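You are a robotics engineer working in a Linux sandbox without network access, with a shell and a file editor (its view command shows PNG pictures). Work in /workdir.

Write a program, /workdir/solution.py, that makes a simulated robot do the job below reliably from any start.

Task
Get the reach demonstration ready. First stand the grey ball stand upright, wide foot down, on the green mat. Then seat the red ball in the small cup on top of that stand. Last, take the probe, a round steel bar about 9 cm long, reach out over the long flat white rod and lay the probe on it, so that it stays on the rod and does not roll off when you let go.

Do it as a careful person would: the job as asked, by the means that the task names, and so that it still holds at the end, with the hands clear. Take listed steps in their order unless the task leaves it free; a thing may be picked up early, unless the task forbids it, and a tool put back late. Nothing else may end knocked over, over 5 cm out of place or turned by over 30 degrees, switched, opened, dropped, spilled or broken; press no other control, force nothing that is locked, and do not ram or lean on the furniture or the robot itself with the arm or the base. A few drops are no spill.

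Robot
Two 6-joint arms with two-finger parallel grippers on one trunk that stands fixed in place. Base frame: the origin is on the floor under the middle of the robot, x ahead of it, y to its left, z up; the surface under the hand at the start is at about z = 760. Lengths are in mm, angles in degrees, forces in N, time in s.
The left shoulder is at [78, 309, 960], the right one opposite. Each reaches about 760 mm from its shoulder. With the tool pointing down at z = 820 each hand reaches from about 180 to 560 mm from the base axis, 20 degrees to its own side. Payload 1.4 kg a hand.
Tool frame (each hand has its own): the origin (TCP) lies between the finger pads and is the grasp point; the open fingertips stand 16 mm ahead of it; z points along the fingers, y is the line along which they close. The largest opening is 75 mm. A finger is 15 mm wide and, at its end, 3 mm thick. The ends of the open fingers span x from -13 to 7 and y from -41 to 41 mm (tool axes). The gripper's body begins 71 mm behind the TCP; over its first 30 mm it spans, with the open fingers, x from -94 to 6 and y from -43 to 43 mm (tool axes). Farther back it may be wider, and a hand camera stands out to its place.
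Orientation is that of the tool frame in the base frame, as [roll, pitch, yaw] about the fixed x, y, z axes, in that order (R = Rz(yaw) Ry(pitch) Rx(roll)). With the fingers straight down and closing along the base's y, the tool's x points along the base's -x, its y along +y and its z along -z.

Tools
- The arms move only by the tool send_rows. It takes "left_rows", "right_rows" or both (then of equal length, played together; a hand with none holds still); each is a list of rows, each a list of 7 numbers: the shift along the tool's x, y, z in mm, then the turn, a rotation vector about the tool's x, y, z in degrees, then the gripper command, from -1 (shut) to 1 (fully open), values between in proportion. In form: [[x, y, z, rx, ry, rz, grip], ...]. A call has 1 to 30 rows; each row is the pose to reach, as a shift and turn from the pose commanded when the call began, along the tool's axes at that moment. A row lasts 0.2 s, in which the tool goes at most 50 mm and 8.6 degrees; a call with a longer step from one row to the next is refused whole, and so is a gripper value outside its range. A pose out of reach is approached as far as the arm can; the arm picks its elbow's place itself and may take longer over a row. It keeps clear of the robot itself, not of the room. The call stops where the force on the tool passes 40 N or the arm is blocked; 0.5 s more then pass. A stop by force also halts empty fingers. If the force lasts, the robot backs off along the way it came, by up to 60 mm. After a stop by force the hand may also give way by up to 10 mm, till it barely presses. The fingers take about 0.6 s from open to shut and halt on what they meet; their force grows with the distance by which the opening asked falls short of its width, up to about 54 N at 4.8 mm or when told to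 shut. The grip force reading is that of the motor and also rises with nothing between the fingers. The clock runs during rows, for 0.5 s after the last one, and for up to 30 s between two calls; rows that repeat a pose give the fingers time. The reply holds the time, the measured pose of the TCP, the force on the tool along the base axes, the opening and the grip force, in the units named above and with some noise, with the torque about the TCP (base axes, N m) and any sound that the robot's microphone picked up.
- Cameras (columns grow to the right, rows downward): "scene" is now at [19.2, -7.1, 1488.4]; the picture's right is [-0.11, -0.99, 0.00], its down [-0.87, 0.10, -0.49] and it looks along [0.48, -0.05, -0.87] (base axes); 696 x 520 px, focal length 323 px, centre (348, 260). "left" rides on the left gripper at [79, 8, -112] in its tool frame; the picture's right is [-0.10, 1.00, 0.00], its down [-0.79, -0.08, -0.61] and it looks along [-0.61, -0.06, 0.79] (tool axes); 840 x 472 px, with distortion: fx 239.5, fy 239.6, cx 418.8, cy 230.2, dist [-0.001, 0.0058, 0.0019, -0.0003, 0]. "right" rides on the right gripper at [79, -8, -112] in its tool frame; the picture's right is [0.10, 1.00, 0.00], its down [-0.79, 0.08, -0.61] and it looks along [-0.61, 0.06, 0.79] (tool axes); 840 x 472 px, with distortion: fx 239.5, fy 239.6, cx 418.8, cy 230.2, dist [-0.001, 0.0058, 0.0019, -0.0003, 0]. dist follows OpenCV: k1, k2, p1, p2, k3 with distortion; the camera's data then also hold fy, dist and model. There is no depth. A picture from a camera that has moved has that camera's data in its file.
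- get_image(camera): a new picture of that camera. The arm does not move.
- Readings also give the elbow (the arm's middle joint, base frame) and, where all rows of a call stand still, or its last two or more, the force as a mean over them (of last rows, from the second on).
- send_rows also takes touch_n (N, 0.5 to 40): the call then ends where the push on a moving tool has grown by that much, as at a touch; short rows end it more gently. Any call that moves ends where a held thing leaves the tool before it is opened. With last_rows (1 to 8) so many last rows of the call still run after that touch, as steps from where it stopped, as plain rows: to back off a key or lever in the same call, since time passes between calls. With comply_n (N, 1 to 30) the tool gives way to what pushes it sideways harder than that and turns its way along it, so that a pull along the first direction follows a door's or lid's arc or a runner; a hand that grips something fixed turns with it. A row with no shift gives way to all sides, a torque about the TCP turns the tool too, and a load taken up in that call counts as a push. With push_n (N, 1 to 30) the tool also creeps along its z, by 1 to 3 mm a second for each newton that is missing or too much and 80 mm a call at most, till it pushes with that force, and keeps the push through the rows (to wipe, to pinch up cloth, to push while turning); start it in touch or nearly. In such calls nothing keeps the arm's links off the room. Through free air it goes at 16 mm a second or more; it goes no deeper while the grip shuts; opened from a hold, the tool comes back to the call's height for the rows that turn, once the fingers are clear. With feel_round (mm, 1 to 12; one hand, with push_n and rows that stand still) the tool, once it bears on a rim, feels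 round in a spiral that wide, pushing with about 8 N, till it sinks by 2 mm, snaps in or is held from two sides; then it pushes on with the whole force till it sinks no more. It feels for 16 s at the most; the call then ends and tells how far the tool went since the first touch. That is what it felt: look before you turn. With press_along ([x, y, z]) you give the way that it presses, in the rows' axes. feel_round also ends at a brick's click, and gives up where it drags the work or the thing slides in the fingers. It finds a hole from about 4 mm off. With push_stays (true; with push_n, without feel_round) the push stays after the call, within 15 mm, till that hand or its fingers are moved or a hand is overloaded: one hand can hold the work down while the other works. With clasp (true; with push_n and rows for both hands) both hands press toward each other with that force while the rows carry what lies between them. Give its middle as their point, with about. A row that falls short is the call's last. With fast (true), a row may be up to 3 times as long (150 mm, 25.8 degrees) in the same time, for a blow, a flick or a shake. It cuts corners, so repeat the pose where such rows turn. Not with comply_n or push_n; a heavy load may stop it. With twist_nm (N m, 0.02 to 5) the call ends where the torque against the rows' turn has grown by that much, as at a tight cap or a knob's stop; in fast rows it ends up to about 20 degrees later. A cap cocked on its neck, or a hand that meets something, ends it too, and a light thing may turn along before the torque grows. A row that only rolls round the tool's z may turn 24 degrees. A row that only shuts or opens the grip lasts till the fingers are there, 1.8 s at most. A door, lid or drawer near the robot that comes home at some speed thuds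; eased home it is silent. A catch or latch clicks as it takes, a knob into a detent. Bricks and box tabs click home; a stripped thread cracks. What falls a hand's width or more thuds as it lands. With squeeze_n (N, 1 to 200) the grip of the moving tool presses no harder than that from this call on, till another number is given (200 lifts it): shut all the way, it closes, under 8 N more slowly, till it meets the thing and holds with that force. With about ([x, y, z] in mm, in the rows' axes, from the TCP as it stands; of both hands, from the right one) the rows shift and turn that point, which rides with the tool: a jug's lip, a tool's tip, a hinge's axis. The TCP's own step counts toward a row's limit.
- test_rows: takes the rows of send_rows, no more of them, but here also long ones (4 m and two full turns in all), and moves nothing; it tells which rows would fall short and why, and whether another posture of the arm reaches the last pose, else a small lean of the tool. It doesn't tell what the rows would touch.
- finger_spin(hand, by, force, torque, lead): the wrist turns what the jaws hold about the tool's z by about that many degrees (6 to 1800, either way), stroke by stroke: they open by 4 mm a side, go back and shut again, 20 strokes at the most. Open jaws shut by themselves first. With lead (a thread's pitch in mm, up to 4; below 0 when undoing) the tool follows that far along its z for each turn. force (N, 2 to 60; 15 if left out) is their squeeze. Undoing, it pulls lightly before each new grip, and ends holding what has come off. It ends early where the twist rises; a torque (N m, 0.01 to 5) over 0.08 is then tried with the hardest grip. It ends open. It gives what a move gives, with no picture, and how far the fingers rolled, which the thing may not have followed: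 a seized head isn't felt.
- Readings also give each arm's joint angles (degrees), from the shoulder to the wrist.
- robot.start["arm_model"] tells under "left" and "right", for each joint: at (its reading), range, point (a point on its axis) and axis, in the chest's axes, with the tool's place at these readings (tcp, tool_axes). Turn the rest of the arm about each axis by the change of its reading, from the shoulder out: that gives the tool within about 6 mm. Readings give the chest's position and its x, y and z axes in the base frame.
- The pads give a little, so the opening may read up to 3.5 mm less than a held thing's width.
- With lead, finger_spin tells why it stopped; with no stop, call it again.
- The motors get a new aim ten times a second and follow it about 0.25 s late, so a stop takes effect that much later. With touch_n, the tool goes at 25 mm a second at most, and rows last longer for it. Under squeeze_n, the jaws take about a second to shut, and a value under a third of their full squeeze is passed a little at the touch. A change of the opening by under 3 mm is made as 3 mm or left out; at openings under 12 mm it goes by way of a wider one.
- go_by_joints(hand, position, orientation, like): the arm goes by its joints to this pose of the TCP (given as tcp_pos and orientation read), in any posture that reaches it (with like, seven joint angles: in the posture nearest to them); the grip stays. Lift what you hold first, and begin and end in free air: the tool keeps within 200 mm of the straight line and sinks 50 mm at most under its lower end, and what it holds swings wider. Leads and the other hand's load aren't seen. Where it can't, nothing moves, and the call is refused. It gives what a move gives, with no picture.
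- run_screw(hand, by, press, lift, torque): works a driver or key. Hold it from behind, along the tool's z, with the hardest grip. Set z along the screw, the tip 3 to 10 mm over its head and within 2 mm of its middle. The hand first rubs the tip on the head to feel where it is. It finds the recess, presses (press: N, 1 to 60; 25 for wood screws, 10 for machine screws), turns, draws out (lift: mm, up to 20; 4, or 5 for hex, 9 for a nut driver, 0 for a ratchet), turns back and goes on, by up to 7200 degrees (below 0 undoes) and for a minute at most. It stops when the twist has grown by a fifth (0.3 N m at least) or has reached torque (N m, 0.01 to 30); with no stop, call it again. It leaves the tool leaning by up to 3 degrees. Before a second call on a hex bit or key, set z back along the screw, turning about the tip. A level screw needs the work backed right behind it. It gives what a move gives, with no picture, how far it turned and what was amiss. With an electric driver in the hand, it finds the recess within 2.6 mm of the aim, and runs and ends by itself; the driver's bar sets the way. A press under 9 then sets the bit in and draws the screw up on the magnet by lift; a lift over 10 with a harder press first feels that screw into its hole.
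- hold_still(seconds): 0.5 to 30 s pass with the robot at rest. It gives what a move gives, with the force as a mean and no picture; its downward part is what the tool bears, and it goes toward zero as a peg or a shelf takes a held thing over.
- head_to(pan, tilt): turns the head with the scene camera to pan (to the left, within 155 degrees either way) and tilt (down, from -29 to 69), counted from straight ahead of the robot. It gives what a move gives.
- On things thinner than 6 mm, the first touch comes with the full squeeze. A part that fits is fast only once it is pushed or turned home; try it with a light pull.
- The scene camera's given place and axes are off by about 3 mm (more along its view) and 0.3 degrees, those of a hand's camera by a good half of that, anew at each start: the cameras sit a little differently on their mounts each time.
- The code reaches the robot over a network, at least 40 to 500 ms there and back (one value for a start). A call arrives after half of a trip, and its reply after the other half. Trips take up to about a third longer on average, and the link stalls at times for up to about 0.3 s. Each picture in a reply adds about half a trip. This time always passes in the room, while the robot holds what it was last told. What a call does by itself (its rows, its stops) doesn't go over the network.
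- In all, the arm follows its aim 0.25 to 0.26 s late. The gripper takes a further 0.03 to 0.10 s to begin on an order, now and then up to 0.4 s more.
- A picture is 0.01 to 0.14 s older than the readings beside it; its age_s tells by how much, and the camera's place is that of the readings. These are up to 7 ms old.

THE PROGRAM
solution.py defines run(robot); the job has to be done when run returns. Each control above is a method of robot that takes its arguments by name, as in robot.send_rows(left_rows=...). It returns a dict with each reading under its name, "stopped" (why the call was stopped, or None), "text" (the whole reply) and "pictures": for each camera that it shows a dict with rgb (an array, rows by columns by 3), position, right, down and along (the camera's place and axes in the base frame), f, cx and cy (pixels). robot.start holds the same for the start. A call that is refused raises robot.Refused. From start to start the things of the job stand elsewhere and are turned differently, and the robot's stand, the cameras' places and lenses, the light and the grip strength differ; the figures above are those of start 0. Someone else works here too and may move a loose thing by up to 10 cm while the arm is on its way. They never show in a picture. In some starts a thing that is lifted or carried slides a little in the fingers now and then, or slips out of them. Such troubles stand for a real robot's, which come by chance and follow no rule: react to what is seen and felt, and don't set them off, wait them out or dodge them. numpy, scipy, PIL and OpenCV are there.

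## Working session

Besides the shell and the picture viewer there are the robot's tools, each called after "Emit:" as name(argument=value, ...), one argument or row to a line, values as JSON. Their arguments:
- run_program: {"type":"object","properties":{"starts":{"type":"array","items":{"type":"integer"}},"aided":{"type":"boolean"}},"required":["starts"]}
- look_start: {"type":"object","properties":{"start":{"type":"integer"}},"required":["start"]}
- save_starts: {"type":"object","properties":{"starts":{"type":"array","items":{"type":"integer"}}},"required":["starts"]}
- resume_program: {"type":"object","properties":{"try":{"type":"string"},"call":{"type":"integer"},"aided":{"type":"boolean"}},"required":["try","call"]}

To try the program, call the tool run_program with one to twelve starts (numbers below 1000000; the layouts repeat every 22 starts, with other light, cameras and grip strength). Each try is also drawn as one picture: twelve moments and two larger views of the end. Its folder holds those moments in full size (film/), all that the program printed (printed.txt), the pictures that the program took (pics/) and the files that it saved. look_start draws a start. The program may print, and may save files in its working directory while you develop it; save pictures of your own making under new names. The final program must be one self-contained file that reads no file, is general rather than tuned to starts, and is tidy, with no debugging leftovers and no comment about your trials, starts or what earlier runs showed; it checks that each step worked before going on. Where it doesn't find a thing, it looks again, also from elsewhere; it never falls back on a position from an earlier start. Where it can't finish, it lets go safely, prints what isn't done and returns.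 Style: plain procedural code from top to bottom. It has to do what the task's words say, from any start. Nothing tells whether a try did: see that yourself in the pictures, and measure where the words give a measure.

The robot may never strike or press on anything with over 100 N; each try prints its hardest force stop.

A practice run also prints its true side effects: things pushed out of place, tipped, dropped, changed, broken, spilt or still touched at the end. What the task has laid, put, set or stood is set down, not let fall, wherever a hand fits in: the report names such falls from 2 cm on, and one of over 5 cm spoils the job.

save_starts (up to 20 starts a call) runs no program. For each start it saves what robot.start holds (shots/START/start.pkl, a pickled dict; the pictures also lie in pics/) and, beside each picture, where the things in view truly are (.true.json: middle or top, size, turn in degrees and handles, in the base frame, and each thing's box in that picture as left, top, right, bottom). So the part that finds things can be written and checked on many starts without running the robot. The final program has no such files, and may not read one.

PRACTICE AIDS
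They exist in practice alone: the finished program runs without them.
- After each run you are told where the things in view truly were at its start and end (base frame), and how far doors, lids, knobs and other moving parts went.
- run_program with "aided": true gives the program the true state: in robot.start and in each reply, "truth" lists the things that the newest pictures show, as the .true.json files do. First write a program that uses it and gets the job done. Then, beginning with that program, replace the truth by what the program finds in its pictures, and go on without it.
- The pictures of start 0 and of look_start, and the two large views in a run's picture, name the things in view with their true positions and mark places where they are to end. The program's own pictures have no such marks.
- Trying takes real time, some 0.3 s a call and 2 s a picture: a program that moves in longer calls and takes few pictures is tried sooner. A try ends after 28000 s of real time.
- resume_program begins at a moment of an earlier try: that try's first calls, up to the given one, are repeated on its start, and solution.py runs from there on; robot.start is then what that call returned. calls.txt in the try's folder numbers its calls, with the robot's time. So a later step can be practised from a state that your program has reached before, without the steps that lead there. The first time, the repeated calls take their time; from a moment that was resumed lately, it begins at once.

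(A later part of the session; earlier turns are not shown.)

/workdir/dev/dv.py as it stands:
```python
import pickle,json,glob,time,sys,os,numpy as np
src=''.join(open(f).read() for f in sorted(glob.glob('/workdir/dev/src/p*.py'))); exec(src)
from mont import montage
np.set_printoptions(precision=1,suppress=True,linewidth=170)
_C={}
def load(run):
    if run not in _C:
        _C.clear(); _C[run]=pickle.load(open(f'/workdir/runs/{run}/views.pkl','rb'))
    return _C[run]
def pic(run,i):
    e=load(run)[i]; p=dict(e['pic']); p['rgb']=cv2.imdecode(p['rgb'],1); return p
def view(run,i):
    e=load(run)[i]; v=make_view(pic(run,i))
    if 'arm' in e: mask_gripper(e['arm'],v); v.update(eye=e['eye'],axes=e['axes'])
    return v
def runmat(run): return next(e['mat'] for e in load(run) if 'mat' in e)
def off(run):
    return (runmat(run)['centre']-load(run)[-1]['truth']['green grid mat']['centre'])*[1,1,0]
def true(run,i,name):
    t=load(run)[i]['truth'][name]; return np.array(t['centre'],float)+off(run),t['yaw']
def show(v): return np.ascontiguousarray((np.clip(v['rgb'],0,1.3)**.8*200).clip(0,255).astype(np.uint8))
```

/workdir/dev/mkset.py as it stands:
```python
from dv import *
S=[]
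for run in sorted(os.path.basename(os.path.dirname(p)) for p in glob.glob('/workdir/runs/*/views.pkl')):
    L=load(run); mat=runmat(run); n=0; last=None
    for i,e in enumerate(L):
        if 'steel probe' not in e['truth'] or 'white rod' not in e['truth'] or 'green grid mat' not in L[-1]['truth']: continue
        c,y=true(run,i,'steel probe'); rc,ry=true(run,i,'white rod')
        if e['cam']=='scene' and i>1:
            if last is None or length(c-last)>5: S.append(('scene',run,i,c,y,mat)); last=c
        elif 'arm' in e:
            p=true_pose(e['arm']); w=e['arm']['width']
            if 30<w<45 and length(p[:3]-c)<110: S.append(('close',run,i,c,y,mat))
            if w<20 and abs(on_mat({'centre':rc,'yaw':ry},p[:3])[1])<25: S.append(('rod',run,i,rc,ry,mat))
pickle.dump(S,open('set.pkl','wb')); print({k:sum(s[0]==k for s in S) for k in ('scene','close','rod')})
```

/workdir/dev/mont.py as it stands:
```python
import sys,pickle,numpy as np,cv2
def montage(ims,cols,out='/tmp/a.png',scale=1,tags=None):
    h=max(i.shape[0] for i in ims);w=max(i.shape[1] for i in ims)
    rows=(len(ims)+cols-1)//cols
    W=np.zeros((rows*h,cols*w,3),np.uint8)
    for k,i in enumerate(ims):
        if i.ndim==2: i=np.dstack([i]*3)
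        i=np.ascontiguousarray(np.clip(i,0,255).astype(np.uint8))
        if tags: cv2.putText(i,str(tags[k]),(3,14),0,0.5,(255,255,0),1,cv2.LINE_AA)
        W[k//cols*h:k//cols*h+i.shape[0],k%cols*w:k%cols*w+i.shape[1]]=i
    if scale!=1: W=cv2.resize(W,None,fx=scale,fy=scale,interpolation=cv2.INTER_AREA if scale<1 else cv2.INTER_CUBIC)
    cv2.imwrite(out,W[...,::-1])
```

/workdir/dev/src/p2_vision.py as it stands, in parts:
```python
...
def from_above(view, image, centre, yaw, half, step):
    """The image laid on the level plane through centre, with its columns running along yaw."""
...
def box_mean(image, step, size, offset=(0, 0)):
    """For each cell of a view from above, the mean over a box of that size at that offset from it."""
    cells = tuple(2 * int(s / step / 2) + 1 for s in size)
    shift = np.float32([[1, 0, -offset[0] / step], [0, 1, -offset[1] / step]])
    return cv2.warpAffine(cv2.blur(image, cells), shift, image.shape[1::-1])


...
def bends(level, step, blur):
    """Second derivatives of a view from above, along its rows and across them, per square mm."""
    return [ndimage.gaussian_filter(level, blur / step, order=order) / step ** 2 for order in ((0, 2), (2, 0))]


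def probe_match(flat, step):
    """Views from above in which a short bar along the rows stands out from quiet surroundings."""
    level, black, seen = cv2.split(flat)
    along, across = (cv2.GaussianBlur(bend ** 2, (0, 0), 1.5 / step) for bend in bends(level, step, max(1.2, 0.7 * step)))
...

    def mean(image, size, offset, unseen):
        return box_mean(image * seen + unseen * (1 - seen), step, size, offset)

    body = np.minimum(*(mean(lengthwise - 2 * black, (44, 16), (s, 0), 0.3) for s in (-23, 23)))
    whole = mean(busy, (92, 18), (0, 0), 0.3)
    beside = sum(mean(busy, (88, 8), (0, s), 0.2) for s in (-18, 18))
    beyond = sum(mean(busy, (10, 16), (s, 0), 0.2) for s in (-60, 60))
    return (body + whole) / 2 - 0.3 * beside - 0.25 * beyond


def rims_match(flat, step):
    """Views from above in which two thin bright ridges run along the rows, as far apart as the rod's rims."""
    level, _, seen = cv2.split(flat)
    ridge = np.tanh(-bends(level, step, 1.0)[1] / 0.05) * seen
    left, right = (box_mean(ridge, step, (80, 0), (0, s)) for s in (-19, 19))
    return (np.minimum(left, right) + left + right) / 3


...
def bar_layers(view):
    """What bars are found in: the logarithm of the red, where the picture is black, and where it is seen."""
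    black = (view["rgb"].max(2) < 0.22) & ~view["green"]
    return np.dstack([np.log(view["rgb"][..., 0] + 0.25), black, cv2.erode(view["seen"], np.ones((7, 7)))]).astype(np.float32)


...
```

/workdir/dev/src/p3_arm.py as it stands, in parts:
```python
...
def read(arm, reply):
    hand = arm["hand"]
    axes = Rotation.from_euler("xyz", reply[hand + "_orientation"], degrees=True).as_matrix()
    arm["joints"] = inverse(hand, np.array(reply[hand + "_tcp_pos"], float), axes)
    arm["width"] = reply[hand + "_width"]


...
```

Emit:
run_program(
  starts=[0,4,6,7],
  aided=true,
)

```text
start 0: the program ran to its end; ended at 270 s after 161 calls; force stops 0; side effects: none; picture: runs/013_start0/film.png
truly, at the start (base frame, mm): grey ball stand middle [439.0, 100.0, 793.0], turned -90.0 degrees; green grid mat middle [686.0, -40.0, 761.0], turned -90.0 degrees; red ball middle [586.0, 14.0, 775.0], turned -124.0 degrees; ball stand cup top [437.0, 100.0, 819.0], turned -90.0 degrees; steel probe middle [539.0, -324.0, 768.0], turned -43.0 degrees; white rod middle [317.0, -149.0, 764.0], turned 99.0 degrees; blue cube middle [570.0, 550.0, 775.0], turned -79.0 degrees; yellow cube middle [590.0, 605.0, 775.0], turned -88.0 degrees; esc key middle [457.0, -499.0, 793.0], slid to -0.0 (shut 0.0, open 3.0); grave key middle [437.0, -509.0, 791.0], slid to -0.0 (shut 0.0, open 3.0); red cube middle [570.0, 660.0, 775.0], turned -97.0 degrees; media web key middle [485.0, -490.0, 793.0], slid to -0.0 (shut 0.0, open 1.0); tab key middle [422.0, -522.0, 790.0], slid to -0.0 (shut 0.0, open 3.0); caps key middle [406.0, -532.0, 788.0], slid to -0.0 (shut 0.0, open 3.0); yellow ball middle [653.0, 430.0, 777.0], turned -90.0 degrees; black ball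 tray middle [650.0, 430.0, 771.0], turned -86.0 degrees
truly, at the end (base frame, mm): grey ball stand middle [517.0, -78.0, 794.0], turned -104.0 degrees; green grid mat middle [686.0, -40.0, 761.0], turned -90.0 degrees; red ball middle [517.0, -78.0, 834.0], turned -154.0 degrees; ball stand cup top [517.0, -78.0, 820.0], turned -104.0 degrees; steel probe middle [320.0, -194.0, 770.0], turned -82.0 degrees; white rod middle [316.0, -149.0, 764.0], turned 99.0 degrees; ctrl key middle [371.0, -547.0, 785.0], slid to -0.0 (shut 0.0, open 3.0); fn key middle [383.0, -571.0, 785.0], slid to -0.0 (shut 0.0, open 3.0); shift key middle [392.0, -545.0, 787.0], slid to -0.0 (shut 0.0, open 3.0); caps key middle [406.0, -532.0, 788.0], slid to -0.0 (shut 0.0, open 3.0); alt key middle [394.0, -592.0, 785.0], slid to -0.0 (shut 0.0, open 3.0); letter z key middle [405.0, -573.0, 787.0], slid to -0.0 (shut 0.0, open 3.0); tab key middle [422.0, -522.0, 790.0], slid to -0.0 (shut 0.0, open 3.0); letter a key middle [418.0, -556.0, 788.0], slid to -0.0 (shut 0.0, open 3.0); letter x key middle [414.0, -590.0, 787.0], slid to -0.0 (shut 0.0, open 3.0); letter s key middle [427.0, -573.0, 788.0], slid to -0.0 (shut 0.0, open 3.0)
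truly, parts that move: esc key slides from 0 (shut) to 3 (open) mm: -0 at the start, -0 to -0 on the way, -0 at the end; grave key slides from 0 (shut) to 3 (open) mm: -0 at the start, -0 to -0 on the way, -0 at the end; media web key slides from 0 (shut) to 1 (open) mm: -0 at the start, -0 to -0 on the way, -0 at the end; tab key slides from 0 (shut) to 3 (open) mm: -0 at the start, -0 to -0 on the way, -0 at the end; caps key slides from 0 (shut) to 3 (open) mm: -0 at the start, -0 to -0 on the way, -0 at the end; ctrl key slides from 0 (shut) to 3 (open) mm: -0 at the start, -0 to -0 on the way, -0 at the end; one key slides from 0 (shut) to 3 (open) mm: -0 at the start, -0 to -0 on the way, -0 at the end; shift key slides from 0 (shut) to 3 (open) mm: -0 at the start, -0 to -0 on the way, -0 at the end
Done.
t 269.7 pics 37 tries 4 stops 1

start 4: the program ran to its end; ended at 305 s after 172 calls; force stops 0; side effects: none; picture: runs/013_start4/film.png
truly, at the start (base frame, mm): grey ball stand middle [389.0, 150.0, 793.0], turned -90.0 degrees; green grid mat middle [636.0, 10.0, 761.0], turned -90.0 degrees; red ball middle [444.0, -5.0, 775.0], turned 84.0 degrees; ball stand cup top [387.0, 150.0, 819.0], turned -90.0 degrees; steel probe middle [572.0, -315.0, 768.0], turned 168.0 degrees; white rod middle [235.0, -3.0, 764.0], turned -104.0 degrees; paper letter x middle [498.0, 237.0, 762.0], turned -90.0 degrees; esc key middle [407.0, -449.0, 793.0], slid to -0.0 (shut 0.0, open 3.0); media web key middle [435.0, -440.0, 793.0], slid to -0.0 (shut 0.0, open 1.0); grave key middle [387.0, -459.0, 791.0], slid to -0.0 (shut 0.0, open 3.0); tab key middle [372.0, -472.0, 790.0], slid to -0.0 (shut 0.0, open 3.0); media mail key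 middle [443.0, -457.0, 793.0], slid to -0.0 (shut 0.0, open 1.0); caps key middle [356.0, -482.0, 788.0], slid to -0.0 (shut 0.0, open 3.0); one key middle [396.0, -476.0, 791.0], slid to -0.0 (shut 0.0, open 3.0); shift key middle [342.0, -495.0, 787.0], slid to -0.0 (shut 0.0, open 3.0); ctrl key middle [321.0, -497.0, 785.0], slid to -0.0 (shut 0.0, open 3.0)
truly, at the end (base frame, mm): grey ball stand middle [501.0, 105.0, 794.0], turned -135.0 degrees; green grid mat middle [636.0, 10.0, 761.0], turned -90.0 degrees; red ball middle [501.0, 105.0, 834.0], turned 115.0 degrees; ball stand cup top [501.0, 105.0, 820.0], turned -135.0 degrees; steel probe middle [254.0, 63.0, 770.0], turned -104.0 degrees; white rod middle [235.0, -3.0, 764.0], turned -104.0 degrees; ctrl key middle [321.0, -497.0, 785.0], slid to -0.0 (shut 0.0, open 3.0); fn key middle [333.0, -521.0, 785.0], slid to -0.0 (shut 0.0, open 3.0); shift key middle [342.0, -495.0, 787.0], slid to -0.0 (shut 0.0, open 3.0); alt key middle [344.0, -542.0, 785.0], slid to -0.0 (shut 0.0, open 3.0); caps key middle [356.0, -482.0, 788.0], slid to -0.0 (shut 0.0, open 3.0); letter z key middle [355.0, -523.0, 787.0], slid to -0.0 (shut 0.0, open 3.0); letter a key middle [368.0, -506.0, 788.0], slid to -0.0 (shut 0.0, open 3.0); letter x key middle [364.0, -540.0, 787.0], slid to -0.0 (shut 0.0, open 3.0); tab key middle [372.0, -472.0, 790.0], slid to -0.0 (shut 0.0, open 3.0); letter s key middle [377.0, -523.0, 788.0], slid to -0.0 (shut 0.0, open 3.0)
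truly, parts that move: esc key slides from 0 (shut) to 3 (open) mm: -0 at the start, -0 to -0 on the way, -0 at the end; media web key slides from 0 (shut) to 1 (open) mm: -0 at the start, -0 to -0 on the way, -0 at the end; grave key slides from 0 (shut) to 3 (open) mm: -0 at the start, -0 to -0 on the way, -0 at the end; tab key slides from 0 (shut) to 3 (open) mm: -0 at the start, -0 to -0 on the way, -0 at the end; media mail key slides from 0 (shut) to 1 (open) mm: -0 at the start, -0 to -0 on the way, -0 at the end; caps key slides from 0 (shut) to 3 (open) mm: -0 at the start, -0 to -0 on the way, -0 at the end; one key slides from 0 (shut) to 3 (open) mm: -0 at the start, -0 to -0 on the way, -0 at the end; shift key slides from 0 (shut) to 3 (open) mm: -0 at the start, -0 to -0 on the way, -0 at the end
Done.
t 303.9 pics 41 tries 4 stops 0

start 6: the program ran to its end; ended at 233 s after 146 calls; force stops 0; side effects: none; picture: runs/013_start6/film.png
truly, at the start (base frame, mm): grey ball stand middle [389.0, 150.0, 793.0], turned -90.0 degrees; green grid mat middle [636.0, 10.0, 761.0], turned -90.0 degrees; red ball middle [566.0, 70.0, 775.0], turned -64.0 degrees; ball stand cup top [387.0, 150.0, 819.0], turned -90.0 degrees; steel probe middle [600.0, -300.0, 768.0], turned 1.0 degrees; white rod middle [284.0, -86.0, 764.0], turned -87.0 degrees; blue cube middle [520.0, 600.0, 775.0], turned -79.0 degrees; paper letter x middle [498.0, 237.0, 762.0], turned -90.0 degrees; yellow ball middle [603.0, 480.0, 777.0], turned -90.0 degrees; yellow cube middle [540.0, 655.0, 775.0], turned -88.0 degrees; aluminium profile post middle [678.0, -164.0, 840.0], turned -88.0 degrees; black ball tray middle [600.0, 480.0, 771.0],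 turned -86.0 degrees; media web key middle [435.0, -440.0, 793.0], slid to -0.0 (shut 0.0, open 1.0); esc key middle [407.0, -449.0, 793.0], slid to -0.0 (shut 0.0, open 3.0); blue ball middle [611.0, 440.0, 777.0], turned -90.0 degrees; grave key middle [387.0, -459.0, 791.0], slid to -0.0 (shut 0.0, open 3.0)
truly, at the end (base frame, mm): grey ball stand middle [461.0, -17.0, 794.0], turned -87.0 degrees; green grid mat middle [636.0, 10.0, 761.0], turned -90.0 degrees; red ball middle [461.0, -17.0, 834.0], turned -133.0 degrees; ball stand cup top [461.0, -17.0, 820.0], turned -87.0 degrees; steel probe middle [282.0, -87.0, 770.0], turned 93.0 degrees; white rod middle [282.0, -86.0, 764.0], turned -86.0 degrees; ctrl key middle [321.0, -497.0, 785.0], slid to -0.0 (shut 0.0, open 3.0); fn key middle [333.0, -521.0, 785.0], slid to -0.0 (shut 0.0, open 3.0); shift key middle [342.0, -495.0, 787.0], slid to -0.0 (shut 0.0, open 3.0); alt key middle [344.0, -542.0, 785.0], slid to -0.0 (shut 0.0, open 3.0); caps key middle [356.0, -482.0, 788.0], slid to -0.0 (shut 0.0, open 3.0); letter z key middle [355.0, -523.0, 787.0], slid to -0.0 (shut 0.0, open 3.0); letter a key middle [368.0, -506.0, 788.0], slid to -0.0 (shut 0.0, open 3.0); letter x key middle [364.0, -540.0, 787.0], slid to -0.0 (shut 0.0, open 3.0); tab key middle [372.0, -472.0, 790.0], slid to -0.0 (shut 0.0, open 3.0); letter s key middle [377.0, -523.0, 788.0], slid to -0.0 (shut 0.0, open 3.0)
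truly, parts that move: media web key slides from 0 (shut) to 1 (open) mm: -0 at the start, -0 to -0 on the way, -0 at the end; esc key slides from 0 (shut) to 3 (open) mm: -0 at the start, -0 to -0 on the way, -0 at the end; grave key slides from 0 (shut) to 3 (open) mm: -0 at the start, -0 to -0 on the way, -0 at the end; tab key slides from 0 (shut) to 3 (open) mm: -0 at the start, -0 to -0 on the way, -0 at the end; media mail key slides from 0 (shut) to 1 (open) mm: -0 at the start, -0 to -0 on the way, -0 at the end; one key slides from 0 (shut) to 3 (open) mm: -0 at the start, -0 to -0 on the way, -0 at the end; caps key slides from 0 (shut) to 3 (open) mm: -0 at the start, -0 to -0 on the way, -0 at the end; media find key slides from 0 (shut) to 1 (open) mm: -0 at the start, -0 to -0 on the way, -0 at the end
Done.
t 232.3 pics 33 tries 4 stops 0

start 7: the program ran to its end; ended at 272 s after 168 calls; force stops 0; side effects: none; picture: runs/013_start7/film.png
truly, at the start (base frame, mm): grey ball stand middle [439.0, 300.0, 793.0], turned -90.0 degrees; green grid mat middle [686.0, 160.0, 761.0], turned -90.0 degrees; red ball middle [606.0, 274.0, 775.0], turned -133.0 degrees; ball stand cup top [437.0, 300.0, 819.0], turned -90.0 degrees; steel probe middle [534.0, -49.0, 768.0], turned 116.0 degrees; white rod middle [352.0, 118.0, 764.0], turned 93.0 degrees; paper letter x middle [548.0, 387.0, 762.0], turned -90.0 degrees; grave key middle [437.0, -309.0, 791.0], slid to -0.0 (shut 0.0, open 3.0); esc key middle [457.0, -299.0, 793.0], slid to -0.0 (shut 0.0, open 3.0); tab key middle [422.0, -322.0, 790.0], slid to -0.0 (shut 0.0, open 3.0); media web key middle [485.0, -290.0, 793.0], slid to -0.0 (shut 0.0, open 1.0);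 caps key middle [406.0, -332.0, 788.0], slid to -0.0 (shut 0.0, open 3.0); ctrl key middle [371.0, -347.0, 785.0], slid to -0.0 (shut 0.0, open 3.0); shift key middle [392.0, -345.0, 787.0], slid to -0.0 (shut 0.0, open 3.0); one key middle [446.0, -326.0, 791.0], slid to -0.0 (shut 0.0, open 3.0); media mail key middle [493.0, -307.0, 793.0], slid to -0.0 (shut 0.0, open 1.0)
truly, at the end (base frame, mm): grey ball stand middle [507.0, 165.0, 794.0], turned -46.0 degrees; green grid mat middle [686.0, 160.0, 761.0], turned -90.0 degrees; red ball middle [507.0, 165.0, 834.0], turned -130.0 degrees; ball stand cup top [507.0, 165.0, 820.0], turned -46.0 degrees; steel probe middle [353.0, 82.0, 770.0], turned 93.0 degrees; white rod middle [352.0, 118.0, 764.0], turned 93.0 degrees; alt key middle [394.0, -392.0, 785.0], slid to -0.0 (shut 0.0, open 3.0); fn key middle [383.0, -371.0, 785.0], slid to -0.0 (shut 0.0, open 3.0); ctrl key middle [371.0, -347.0, 785.0], slid to -0.0 (shut 0.0, open 3.0); space key middle [429.0, -462.0, 785.0], slid to -0.0 (shut 0.0, open 3.0); letter x key middle [414.0, -390.0, 787.0], slid to -0.0 (shut 0.0, open 3.0); letter z key middle [405.0, -373.0, 787.0], slid to -0.0 (shut 0.0, open 3.0); letter c key middle [423.0, -407.0, 787.0], slid to -0.0 (shut 0.0, open 3.0); letter v key middle [431.0, -424.0, 787.0], slid to -0.0 (shut 0.0, open 3.0); shift key middle [392.0, -345.0, 787.0], slid to -0.0 (shut 0.0, open 3.0); letter b key middle [440.0, -441.0, 787.0], slid to -0.0 (shut 0.0, open 3.0)
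truly, parts that move: grave key slides from 0 (shut) to 3 (open) mm: -0 at the start, -0 to -0 on the way, -0 at the end; esc key slides from 0 (shut) to 3 (open) mm: -0 at the start, -0 to -0 on the way, -0 at the end; tab key slides from 0 (shut) to 3 (open) mm: -0 at the start, -0 to -0 on the way, -0 at the end; media web key slides from 0 (shut) to 1 (open) mm: -0 at the start, -0 to -0 on the way, -0 at the end; caps key slides from 0 (shut) to 3 (open) mm: -0 at the start, -0 to -0 on the way, -0 at the end; ctrl key slides from 0 (shut) to 3 (open) mm: -0 at the start, -0 to -0 on the way, -0 at the end; shift key slides from 0 (shut) to 3 (open) mm: -0 at the start, -0 to -0 on the way, -0 at the end; one key slides from 0 (shut) to 3 (open) mm: -0 at the start, -0 to -0 on the way, -0 at the end
Done.
t 271.3 pics 40 tries 3 stops 0
```

```bash
cd /workdir/runs; for s in 0 4 6; do echo "== $s"; grep -n "CHOOSE\|STOP\|MOVED\|open\|probe#\|rims#\|None" 013_start$s/out.txt | cut -c1-150; done
```

```text
== 0
11:  72.3  probe#16 [ 545.9 -325.5  768. ] 138.0 0.69 vs [ 0.6 -2.8  0. ] 1.0
12:  72.3 CHOOSE right [440.  100.6 806.4  45.   35.    0. ] [513.8 -85.2 808.8  30.   35.    0. ]
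13:  80.9   open 75 -> 75.1 [401.7  63.9 876.   45.1  34.2  -0.2]
27:  94.9   open 0 -> 24.5 [445.5 102.2 806.5  44.9  35.    0.3]
35: 112.4   open 75 -> 75.1 [510.6 -86.3 788.3  29.7  32.7   0.8]
41: 122.3  probe#22 [ 545.9 -325.5  768. ] 138.0 0.69 vs [ 0.6 -2.8  0. ] 1.0
42: 122.3 CHOOSE right [587.1  13.9 783.3  15.   40.    0. ] [517.6 -77.2 842.1 -15.   20.    0. ]
44: 131.3   open 55 -> 55.1 [532.   -0.6 851.3  14.9  40.2  -0.1]
55: 140.3   open 0 -> 23.1 [587.8  13.7 783.3  15.2  40.   -0.2]
69: 164.3   open 45 -> 45.2 [520.7 -78.  840.4 -15.1  19.8  -1. ]
70: 172.3   open 75.0 -> 75.1 [ 276.5 -195.3 1001.4   25.7    0.3    0. ]
74: 175.7  probe#28 [ 545.9 -325.5  768. ] 138.0 0.68 vs [ 0.6 -2.8  0. ] 1.0
75: 175.7 CHOOSE right [ 544.  -322.6  779.1  317.     5.     4. ] [ 322.4 -189.8  781.5  279.2    5.     0. ]
77: 183.9   open 42 -> 42.2 [ 535.1 -322.4  868.2  -43.2    5.     3.8]
79: 183.9  probe#29 [ 547.1 -324.2  768. ] 138.0 0.66 vs [ 1.8 -1.5  0. ] 1.0
83: 187.4  probe#30 [ 547.1 -324.2  768. ] 138.0 0.7 vs [ 1.9 -1.5  0. ] 1.0
86: 192.8   open 0 -> 15.0 [ 540.6 -324.9  778.9  -42.9    4.7    3.2]
87: 195.3 STOP send_rows stopped in row 7 right hand: the held thing left the tool; the commanded pose is now the measured one
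89: 203.5   open 75.0 -> 75.1 [ 298.6 -312.6 1000.9   -2.9    0.5   -0.1]
93: 206.5  probe#31 [ 539.  -328.9  768. ] 136.0 0.72 vs [-0.3 -4.2  0. ] 0.0
94: 206.5 CHOOSE right [ 538.  -324.6  779.1  316.     5.     4. ] [ 322.4 -189.8  781.5  279.2    5.     0. ]
96: 214.7   open 42 -> 42.2 [ 526.5 -325.   868.8  -44.2    4.9    3.8]
98: 214.7  probe#32 [ 539.8 -325.9  768. ] 138.0 0.64 vs [ 0.5 -1.2  0. ] 2.0
102: 218.3  probe#33 [ 541.1 -326.2  768. ] 138.0 0.69 vs [ 1.8 -1.5  0. ] 2.0
105: 232.3   open 0 -> 15.0 [ 536.5 -325.2  779.8  -44.1    4.7    4. ]
109: 240.8  rims#34 [ 323.6 -153.7  768. ] 98.9 0.96 vs [ 5.9 -0.5] -0.1
113: 244.7  rims#35 [ 323.6 -153.7  768. ] 98.9 0.94 vs [ 6.  -0.6] -0.1
120: 255.2   open 23 -> 23.1 [ 326.5 -190.   783.8  -81.     4.9   -0.6]
122: 266.3   open 75.0 -> 74.8 [ 281.1 -207.5 1000.9   22.6    0.4    0. ]
126: 269.7  probe#36 [ 183.9 -449.6  768. ] 96.0 0.5 vs [-142.4 -256.9   -2. ] -2.0
== 4
11: 100.0  probe#21 [ 571.6 -308.8  768. ] 168.0 0.83 vs [-0.1  0.8  0. ] 0.0
12: 100.0 CHOOSE left [387.6 154.  805.4 -90.    0.    0. ] [ 498.1  109.6  807.6 -135.     0.     0. ]
13: 109.7   open 75 -> 75.1 [387.1 153.5 894.3 -89.8   0.   -0.2]
24: 120.8   open 0 -> 24.5 [389.3 153.4 803.7 -90.2  -0.2   0.2]
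30: 138.8   open 75 -> 75.1 [ 497.6  108.9  798.1 -135.1    0.1   -0.2]
35: 152.5  probe#26 [ 571.6 -308.8  768. ] 168.0 0.84 vs [-0.1  0.8  0. ] 0.0
36: 152.5 CHOOSE left [443.1   1.2 783.8 -30.   15.    0. ] [498.5 109.8 842.    0.   15.    0. ]
38: 161.2   open 55 -> 55.1 [421.5  12.7 869.8 -30.3  14.8   0. ]
49: 174.9   open 0 -> 23.1 [443.6   1.7 782.6 -30.   15.2  -0. ]
63: 198.8   open 45 -> 45.2 [500.5 110.6 842.4   0.1  14.7  -0.3]
64: 205.6   open 75.0 -> 75.1 [ 279.5  205.5 1002.   -23.1    0.1   -0.1]
68: 210.1  probe#32 [ 571.6 -308.8  768. ] 168.0 0.83 vs [-0.1  0.8  0. ] 0.0
69: 210.1 CHOOSE right [ 569.  -308.9  778.3  348.    15.     0. ] [248.2  69.6 782.3  77.2  15.    0. ]
71: 218.8   open 42 -> 42.2 [ 546.5 -303.9  863.5  -12.1   14.9   -0.1]
73: 218.8  probe#33 [ 570.4 -312.9  768. ] 170.0 0.69 vs [-1.2 -3.4  0. ] 2.0
77: 222.5  probe#34 [ 574.1 -365.1  768. ] 58.0 0.31 vs [-10.6   3.4   0. ] -8.0
78: 231.4   open 75.0 -> 75.1 [ 300.3 -302.   999.6   -0.4    0.2    0.2]
82: 234.5  probe#35 [ 584.9 -372.5  768. ] 68.0 0.56 vs [ 0.2 -4.   0. ] 2.0
83: 234.5 CHOOSE right [ 582.1 -369.9  781.    66.    10.    -8. ] [248.2  69.4 782.   77.2  10.    0. ]
85: 244.5   open 42 -> 42.2 [ 561.5 -378.9  868.    66.     9.8   -7.8]
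87: 244.5  probe#36 [ 584.1 -373.1  768. ] 62.0 0.72 vs [-0.6 -4.5  0. ] -4.0
91: 251.1  probe#37 [ 584.3 -373.9  768. ] 62.0 0.68 vs [-0.3 -5.4  0. ] -4.0
94: 256.6   open 0 -> 15.0 [ 581.8 -370.1  780.9   66.2    9.7   -8. ]
98: 271.6  rims#38 [241.9  35.4 768. ] 76.3 0.97 vs [-33.7  -0.8] 0.3
102: 274.1  rims#39 [241.5  35.5 768. ] 76.0 0.95 vs [-33.7  -1.4] 0.0
109: 292.2   open 23 -> 22.8 [249.2  67.1 783.7  76.    9.5   0. ]
111: 300.0   open 75.0 -> 74.8 [ 169.7  -86.6 1002.2   62.6    0.6   -0.1]
115: 303.9  probe#40 [256.7  65.7 768. ] 76.0 0.58 vs [ 3.1 -2.8 -2. ] 0.0
== 6
11:  52.6  probe#13 [ 591.2 -296.5  768. ] 0.0 0.69 vs [1.6 3.5 0. ] -1.0
12:  52.6 CHOOSE right [380.8 147.4 807.1  45.   30.    0. ] [447.8 -15.8 809.   45.   30.    0. ]
13:  60.7   open 75 -> 74.9 [348.3 115.1 884.3  45.2  29.8  -0. ]
15:  60.7  stand#14 None
20:  69.9  probe#15 [ 591.2 -297.5  768. ] 0.0 0.68 vs [1.6 2.5 0. ] -1.0
21:  69.9 CHOOSE left [383.2 234.8 805.4 -45.   40.    0. ] [450.2 -14.3 808.4 -45.   40.    0. ]
23:  78.0   open 75 -> 74.9 [341.5 275.7 873.2 -44.9  39.3  -0.5]
34:  88.4   open 0 -> 24.2 [377.6 241.1 804.4 -44.9  39.9   0.3]
41: 113.3   open 75 -> 74.9 [449.6 -13.6 803.  -45.   39.8   0.1]
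47: 122.7  probe#20 [ 591.2 -296.5  768. ] 0.0 0.69 vs [1.6 3.5 0. ] -1.0
48: 122.7 CHOOSE left [555.1  68.7 784.   15.   25.    0. ] [452.3 -13.2 842.1 -60.   20.    0. ]
50: 130.7   open 55 -> 55.0 [517.6  58.7 864.2  15.1  24.9  -0.1]
64: 150.4   open 0 -> 23.4 [553.4  70.6 783.1  15.2  24.7  -0.1]
78: 166.3   open 45 -> 45.2 [447.1 -11.3 842.  -59.5  18.2   0.3]
79: 172.3   open 75.0 -> 74.9 [ 246.8  150.3 1001.1  -38.6    0.2    0.2]
83: 176.3  probe#27 [ 591.2 -296.5  768. ] 0.0 0.69 vs [1.6 3.5 0. ] -1.0
84: 176.3 CHOOSE right [ 586.9 -300.   778.3    1.    15.     0. ] [276.6 -86.4 782.3  93.6  15.    0. ]
86: 184.3   open 42 -> 42.1 [ 563.2 -300.5  864.1    1.1   14.8   -0.1]
88: 184.3  probe#28 [ 592.1 -303.   768. ] 2.0 0.62 vs [ 2.4 -3.   0. ] 1.0
92: 187.6  probe#29 [ 592.1 -304.7  768. ] 2.0 0.6 vs [ 2.4 -4.8  0. ] 1.0
95: 191.9   open 0 -> 14.8 [ 588.9 -300.3  778.9    0.9   15.1   -0.1]
99: 205.9  rims#30 [ 275.  -122.9  768. ] 93.3 0.97 vs [37.  -0.8] 0.3
103: 210.4  rims#31 [ 275.  -122.9  768. ] 93.3 0.98 vs [36.9 -0.8] 0.3
110: 220.8   open 23 -> 23.0 [269.8 -88.8 780.   93.2  14.6   0.7]
112: 229.1   open 75.0 -> 74.9 [ 229.4 -128.9  997.3   45.5   -0.3    0.2]
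116: 232.3  probe#32 [282.2 -82.5 768. ] 92.0 0.47 vs [10.6  4.5 -2. ] -1.0
```

View /workdir/runs/013_start0/film.png

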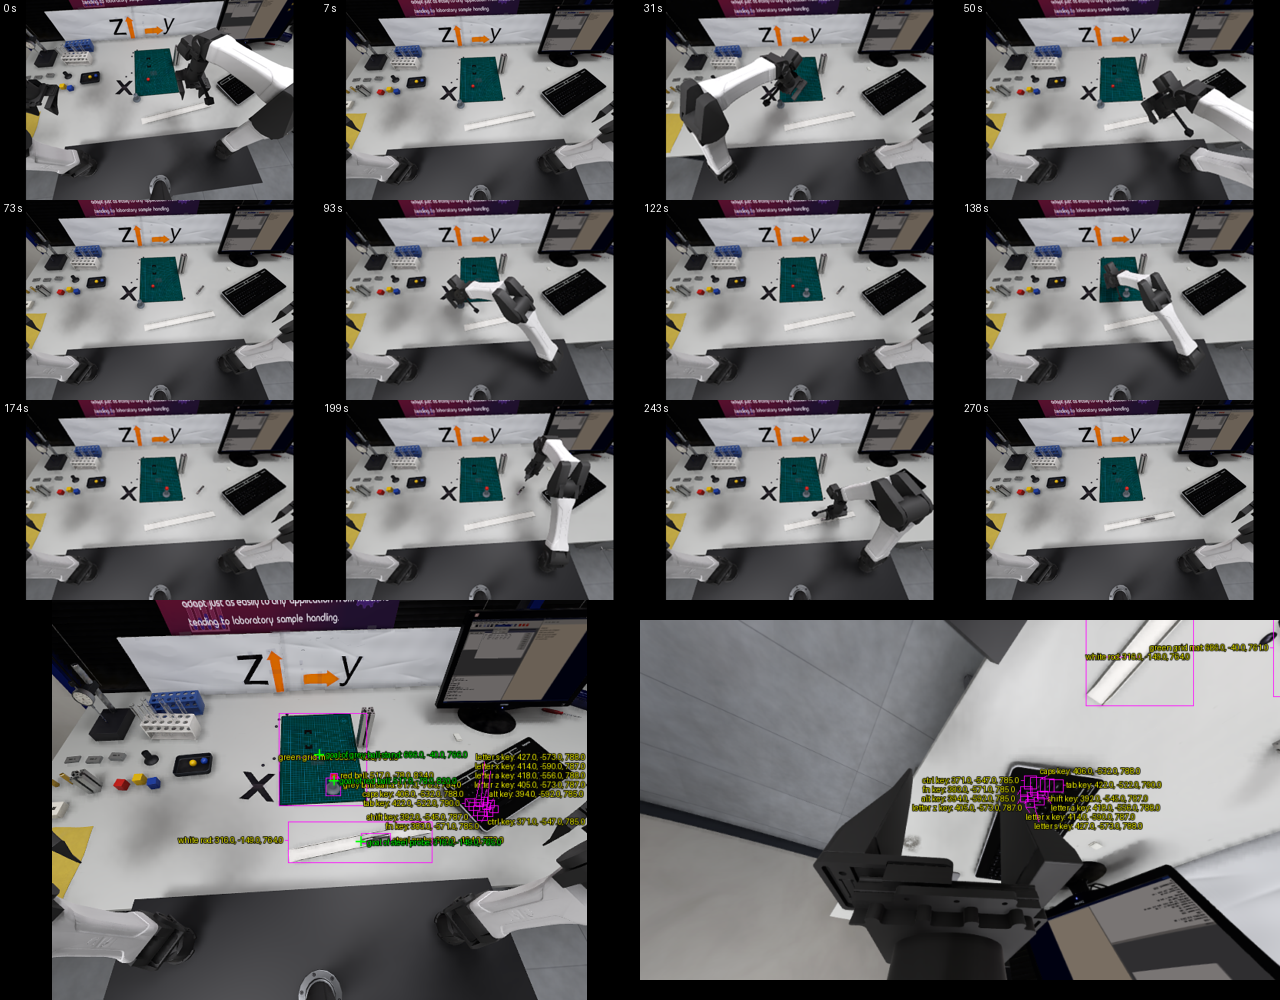

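```bash
cd /workdir/dev; python mkset.py; cat > t_show.py <<'E'
from dv import *
S=pickle.load(open('set.pkl','rb')); kind=sys.argv[1]; ims=[];tags=[]
sel=[s for s in S if s[0]==kind][int(sys.argv[2]):int(sys.argv[3])]
for k,run,i,c,y,mat in sel:
    v=view(run,i); f,_=from_above(v,v['rgb']*v['seen'][...,None],c,y,(90,50),0.85)
    ims.append((np.clip(f,0,1.3)**.8*200)); tags.append(run.replace('_start','/')+'#%d'%i)
montage(ims,6,tags=tags)
E
python t_show.py scene 0 60
```

```text
{'scene': 23, 'close': 70, 'rod': 19}
```

View /tmp/a.png

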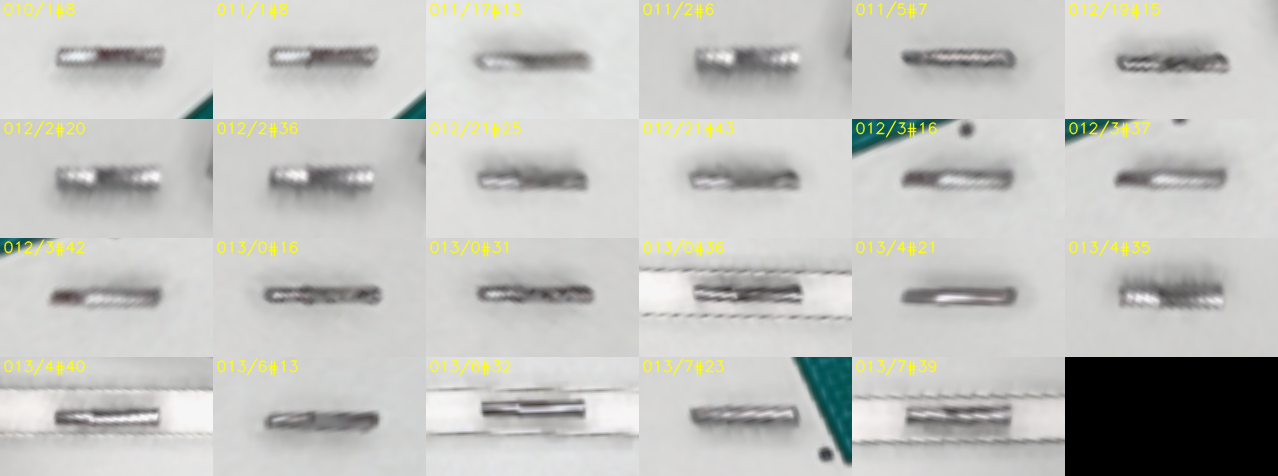

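```bash
cd /workdir/dev; python - <<'E'
def sub(path, a, b, n=1):
    s=open(path).read(); assert s.count(a)>=1, (path,a); open(path,'w').write(s.replace(a,b) if n==0 else s.replace(a,b,n))
p='src/p2_vision.py'
sub(p,'''    level, black, seen = cv2.split(flat)
    along, across''','''    level, black, foreign, seen = cv2.split(flat)
    along, across''')
sub(p,'''    beside = sum(mean(busy, (88, 8), (0, s), 0.2) for s in (-18, 18))
    beyond = sum(mean(busy, (10, 16), (s, 0), 0.2) for s in (-60, 60))
    return (body + whole) / 2 - 0.3 * beside - 0.25 * beyond
''','''    beside = sum(mean(busy, (88, 8), (0, s), 0.2) for s in (-18, 18))
    beyond = sum(mean(busy, (10, 16), (s, 0), 0.2) for s in (-60, 60))
    cluttered = sum(mean(foreign, (130, 8), (0, s), 0) for s in (-26, 26))
    return (body + whole) / 2 - 0.3 * beside - 0.25 * beyond - 0.4 * cluttered
''')
sub(p,'''    level, _, seen = cv2.split(flat)
    ridge''','''    level, _, _, seen = cv2.split(flat)
    ridge''')
sub(p,'''    """What bars are found in: the logarithm of the red, where the picture is black, and where it is seen."""
    black = (view["rgb"].max(2) < 0.22) & ~view["green"]
    return np.dstack([np.log(view["rgb"][..., 0] + 0.25), black, cv2.erode(view["seen"], np.ones((7, 7)))]).astype(np.float32)
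''','''    """The logarithm of the red, and where the picture is black, neither table nor mat, and seen at all."""
    level = np.log(view["rgb"][..., 0] + 0.25)
    black, foreign = ((view["rgb"].max(2) < limit) & ~view["green"] for limit in (0.22, 0.55))
    return np.dstack([level, black, foreign, cv2.erode(view["seen"], np.ones((7, 7)))]).astype(np.float32)
''')
E
time python t_probe.py scene,close
```

```text
scene 010_start1 8 [   1.6   -5.2   -3.    62.8   42.2 -387.9 -297.1]
scene 011_start1 8 [   2.6   -4.3   -3.    64.7   42.6 -388.9 -298.3]
close 011_start1 25 [ 0.  -4.3 -5.  60.6]
close 011_start1 26 [-0.2 -3.   3.  45.8]
close 011_start1 29 [-1.  -5.2 -5.  58.4]
close 011_start1 31 [ 2.8 -3.2  1.  45.4]
close 011_start1 33 [-2.2 -4.7 -7.  57.5]
close 011_start1 35 [ 1.9 -3.2  1.  46.1]
scene 011_start17 13 [  -1.     0.1   -3.    54.2   46.1  172.3 -145.3]
scene 011_start2 6 [   3.8   -1.3   -1.    47.7   50.5  171.1 -144.6]
scene 011_start5 7 [   1.2   -1.     1.    79.1   52.8 -369.7 -302.6]
scene 012_start19 15 [   0.6    5.1    1.    72.2   57.4 -396.7 -304.5]
scene 012_start2 20 [   3.8   -1.3   -1.    47.7   48.9  171.1 -144.6]
close 012_start2 33 [-11.8   2.4   8.   30.3]
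close 012_start2 34 [nan nan nan nan]
scene 012_start2 36 [   3.8   -1.3    1.    50.2   49.   171.1 -144.6]
close 012_start2 39 [-22.6  -0.7   7.    4.6]
close 012_start2 44 [19.4 -6.2  9.   2.4]
close 012_start2 48 [ 6.6  1.1 -5.  41.2]
close 012_start2 49 [-23.5  -0.2   7.    3.2]
scene 012_start21 25 [  -0.3    4.     3.    62.4   37.1 -175.5 -146.4]
scene 012_start21 43 [  -1.4    4.8    1.    62.6   39.5 -181.6  147. ]
close 012_start21 46 [-0.6  3.3 -4.  16.3]
close 012_start21 51 [-4.1 -2.4 -6.  18.7]
scene 012_start3 16 [  0.    1.   -1.   68.5  42.3  37.1 145.6]
scene 012_start3 37 [  0.2   1.   -1.   69.6  42.1  35.9 146.2]
scene 012_start3 42 [  -0.     0.     1.    67.3   41.5  -89.1 -145.7]
scene 013_start0 16 [   3.2   -1.8   -1.    68.6   48.5 -365.9 -285.3]
scene 013_start0 31 [   2.3   -2.8    1.    71.9   48.1 -365.9 -284.3]
scene 013_start0 36 [   3.7    2.2    1.    38.7   49.1 -367.8 -284.3]
scene 013_start4 21 [   1.     0.     1.    83.1   44.8  172.8 -143.6]
close 013_start4 34 [ 8.5 -8.1  4.  34.4]
scene 013_start4 35 [   2.9    1.3    3.    55.2   45.2  172.8 -143.6]
scene 013_start4 40 [   2.6    3.1   -1.    57.4   43.9  172.8 -143.6]
scene 013_start6 13 [   2.2    2.8   -1.    68.7   47.6 -378.6   78. ]
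scene 013_start6 32 [   3.4   -9.3   -1.    47.2   49.1 -332.5  -74.7]
scene 013_start7 23 [  -3.    -0.3    5.    62.5   51.9 -346.9 -216.6]
scene 013_start7 39 [   2.5   -7.2   -1.    46.2   51.4 -346.4 -220.7]
scene 23 mean [   1.5   -0.5    0.    61.2   46.6 -139.8 -145.8] sd [  1.9   3.5   1.9  11.1   4.7 240.  143.8] min [  -3.    -9.3   -3.    38.7   37.1 -396.7 -304.5] max [  3.8   5.1   5.   83.1  57.4 172.8 147. ]
close 70 mean [ 0.9 -0.7  0.3 53. ] sd [ 5.7  1.9  3.2 19.3] min [-23.5  -8.1  -7.    2.4] max [19.4  3.3  9.  83.3]
real	0m21.913s
user	0m23.716s
sys	0m1.299s
```

```bash
cd /workdir/dev; cat > /tmp/pm.py <<'E'
def probe_match(flat, step):
    level, black, foreign, seen = cv2.split(flat)
    along, across = (cv2.GaussianBlur(bend ** 2, (0, 0), 1.5 / step) for bend in bends(level, step, max(1.2, 0.7 * step)))
    gauge = np.ones((2 * int(GW / step) + 1, 1), np.uint8)
    sm = cv2.GaussianBlur(level, (0, 0), 1.0 / step)
    thin = (cv2.morphologyEx(sm, cv2.MORPH_CLOSE, gauge) - cv2.morphologyEx(sm, cv2.MORPH_OPEN, gauge)) ** 2
    thin /= thin + TH ** 2
    busy = (along + across) / (along + across + 0.008 ** 2)
    lengthwise = across / (2 * along + across + 0.008 ** 2)

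    def mean(image, size, offset, unseen):
        return box_mean(image * seen + unseen * (1 - seen), step, size, offset)

    body = np.minimum(*(mean(lengthwise * thin - 2 * black, (44, 16), (s, 0), 0.3) for s in (-23, 23)))
    whole = mean(busy * thin, (92, 18), (0, 0), 0.3)
    beside = sum(mean(busy, (88, 8), (0, s), 0.2) for s in (-18, 18))
    beyond = sum(mean(busy, (10, 16), (s, 0), 0.2) for s in (-60, 60))
    cluttered = sum(mean(foreign, (130, 8), (0, s), 0) for s in (-26, 26))
    return (body + whole) / 2 - 0.3 * beside - 0.25 * beyond - CL * cluttered
E
for p in "GW=14;TH=0.1;CL=0.4" "GW=14;TH=0.06;CL=0.2" ; do echo $p; python t_probe.py scene,close "$p;exec(open('/tmp/pm.py').read())" | grep -v "^close 01" ; done
```

```text
GW=14;TH=0.1;CL=0.4
scene 010_start1 8 [   1.6   -5.2   -3.    62.8   13.8 -373.4   45.6]
scene 011_start1 8 [   2.6   -4.3   -3.    64.7   13.1 -371.8   37.6]
scene 011_start17 13 [  -1.     0.1   -3.    54.2   14.7 -267.6  537.3]
scene 011_start2 6 [   3.8   -1.3   -1.    47.7   17.3 -367.7   88.2]
scene 011_start5 7 [   1.2   -1.     1.    79.1   19.6 -371.2 -304. ]
scene 012_start19 15 [   0.6    5.1    1.    72.2   24.  -399.5 -304.2]
scene 012_start2 20 [   3.8   -1.3   -1.    47.7   17.6 -368.    87.3]
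scene 012_start2 36 [   3.8   -1.3    1.    50.2   17.3 -368.    87.3]
scene 012_start21 25 [  -0.3    4.     3.    62.4    7.8 -420.8 -287. ]
scene 012_start21 43 [  -1.4    4.8    1.    62.6    8.  -420.8 -288. ]
scene 012_start3 16 [   0.     1.    -1.    68.5    9.5 -428.2 -337.8]
scene 012_start3 37 [   0.2    1.    -1.    69.6   11.2 -430.1 -312.6]
scene 012_start3 42 [  -0.     0.     1.    67.3   10.  -430.1 -312.6]
scene 013_start0 16 [   3.2   -1.8   -1.    68.6   17.6 -368.1 -288.8]
scene 013_start0 31 [   2.3   -2.8    1.    71.9   17.9 -368.5 -287.8]
scene 013_start0 36 [   3.7    2.2    1.    38.7   17.8 -368.7 -290.1]
scene 013_start4 21 [   1.     0.     1.    83.1   10.8 -382.6  164.9]
scene 013_start4 35 [   2.9    1.3    3.    55.2   10.6 -381.4  165.4]
scene 013_start4 40 [   2.6    3.1   -1.    57.4   10.4 -399.9   76.2]
scene 013_start6 13 [   2.2    2.8   -1.    68.7   13.6 -367.2 -104.9]
scene 013_start6 32 [   3.4   -9.3   -1.    47.2   15.8 -381.4   80.3]
scene 013_start7 23 [  -3.    -0.3    5.    62.5   20.  -349.  -223.3]
scene 013_start7 39 [   2.5   -7.2   -1.    46.2   20.  -349.2 -222.3]
scene 23 mean [   1.5   -0.5    0.    61.2   14.7 -379.7  -95.4] sd [  1.9   3.5   1.9  11.1   4.3  34.4 227.8] min [  -3.    -9.3   -3.    38.7    7.8 -430.1 -337.8] max [   3.8    5.1    5.    83.1   24.  -267.6  537.3]
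close 70 mean [ 2.5 -0.3  0.4 41.7] sd [ 4.7  2.   2.5 18. ] min [-5.  -5.8 -5.   7.8] max [31.2  3.3 10.  75.6]
GW=14;TH=0.06;CL=0.2
scene 010_start1 8 [   1.6   -5.2   -3.    62.8   20.6 -374.6   44.9]
scene 011_start1 8 [   2.6   -4.3   -3.    64.7   20.1 -372.9   48.3]
scene 011_start17 13 [  -1.     0.1   -3.    54.2   21.6 -365.8 -215.8]
scene 011_start2 6 [   3.8   -1.3   -1.    47.7   23.7 -367.3   89.2]
scene 011_start5 7 [   1.2   -1.     1.    79.1   27.8 -371.4 -303. ]
scene 012_start19 15 [   0.6    5.1    1.    72.2   32.3 -399.6 -304.2]
scene 012_start2 20 [   3.8   -1.3   -1.    47.7   24.1 -367.7   88.2]
scene 012_start2 36 [   3.8   -1.3    1.    50.2   24.6 -424.8 -238.1]
scene 012_start21 25 [  -0.3    4.     3.    62.4   17.3 -420.8 -286. ]
scene 012_start21 43 [  -1.4    4.8    1.    62.6   17.4 -420.8 -287. ]
scene 012_start3 16 [   0.     1.    -1.    68.5   14.7 -430.6 -336.5]
scene 012_start3 37 [   0.2    1.    -1.    69.6   17.  -429.9 -312.6]
scene 012_start3 42 [  -0.     0.     1.    67.3   15.  -438.6 -216.7]
scene 013_start0 16 [   3.2   -1.8   -1.    68.6   25.  -369.1 -289.1]
scene 013_start0 31 [   2.3   -2.8    1.    71.9   24.9 -368.7 -290.1]
scene 013_start0 36 [   3.7    2.2    1.    38.7   29.  -384.6 -174.3]
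scene 013_start4 21 [   1.     0.     1.    83.1   20.4 -421.8 -176.8]
scene 013_start4 35 [   2.9    1.3    3.    55.2   20.  -421.8 -176.8]
scene 013_start4 40 [   2.6    3.1   -1.    57.4   21.4 -406.9   47.2]
scene 013_start6 13 [   2.2    2.8   -1.    68.7   20.5 -367.9 -101.8]
scene 013_start6 32 [   3.4   -9.3   -1.    47.2   23.3 -382.3   81.4]
scene 013_start7 23 [  -3.    -0.3    5.    62.5   28.  -348.9 -223.3]
scene 013_start7 39 [   2.5   -7.2   -1.    46.2   27.8 -349.1 -222.3]
scene 23 mean [   1.5   -0.5    0.    61.2   22.4 -391.6 -163.3] sd [  1.9   3.5   1.9  11.1   4.5  28.3 146.8] min [  -3.    -9.3   -3.    38.7   14.7 -438.6 -336.5] max [   3.8    5.1    5.    83.1   32.3 -348.9   89.2]
close 70 mean [ 2.7 -0.6  0.7 47.8] sd [ 6.8  2.1  5.2 19.2] min [-22.1  -6.8 -28.    2.7] max [33.5  3.3 16.  80. ]
```

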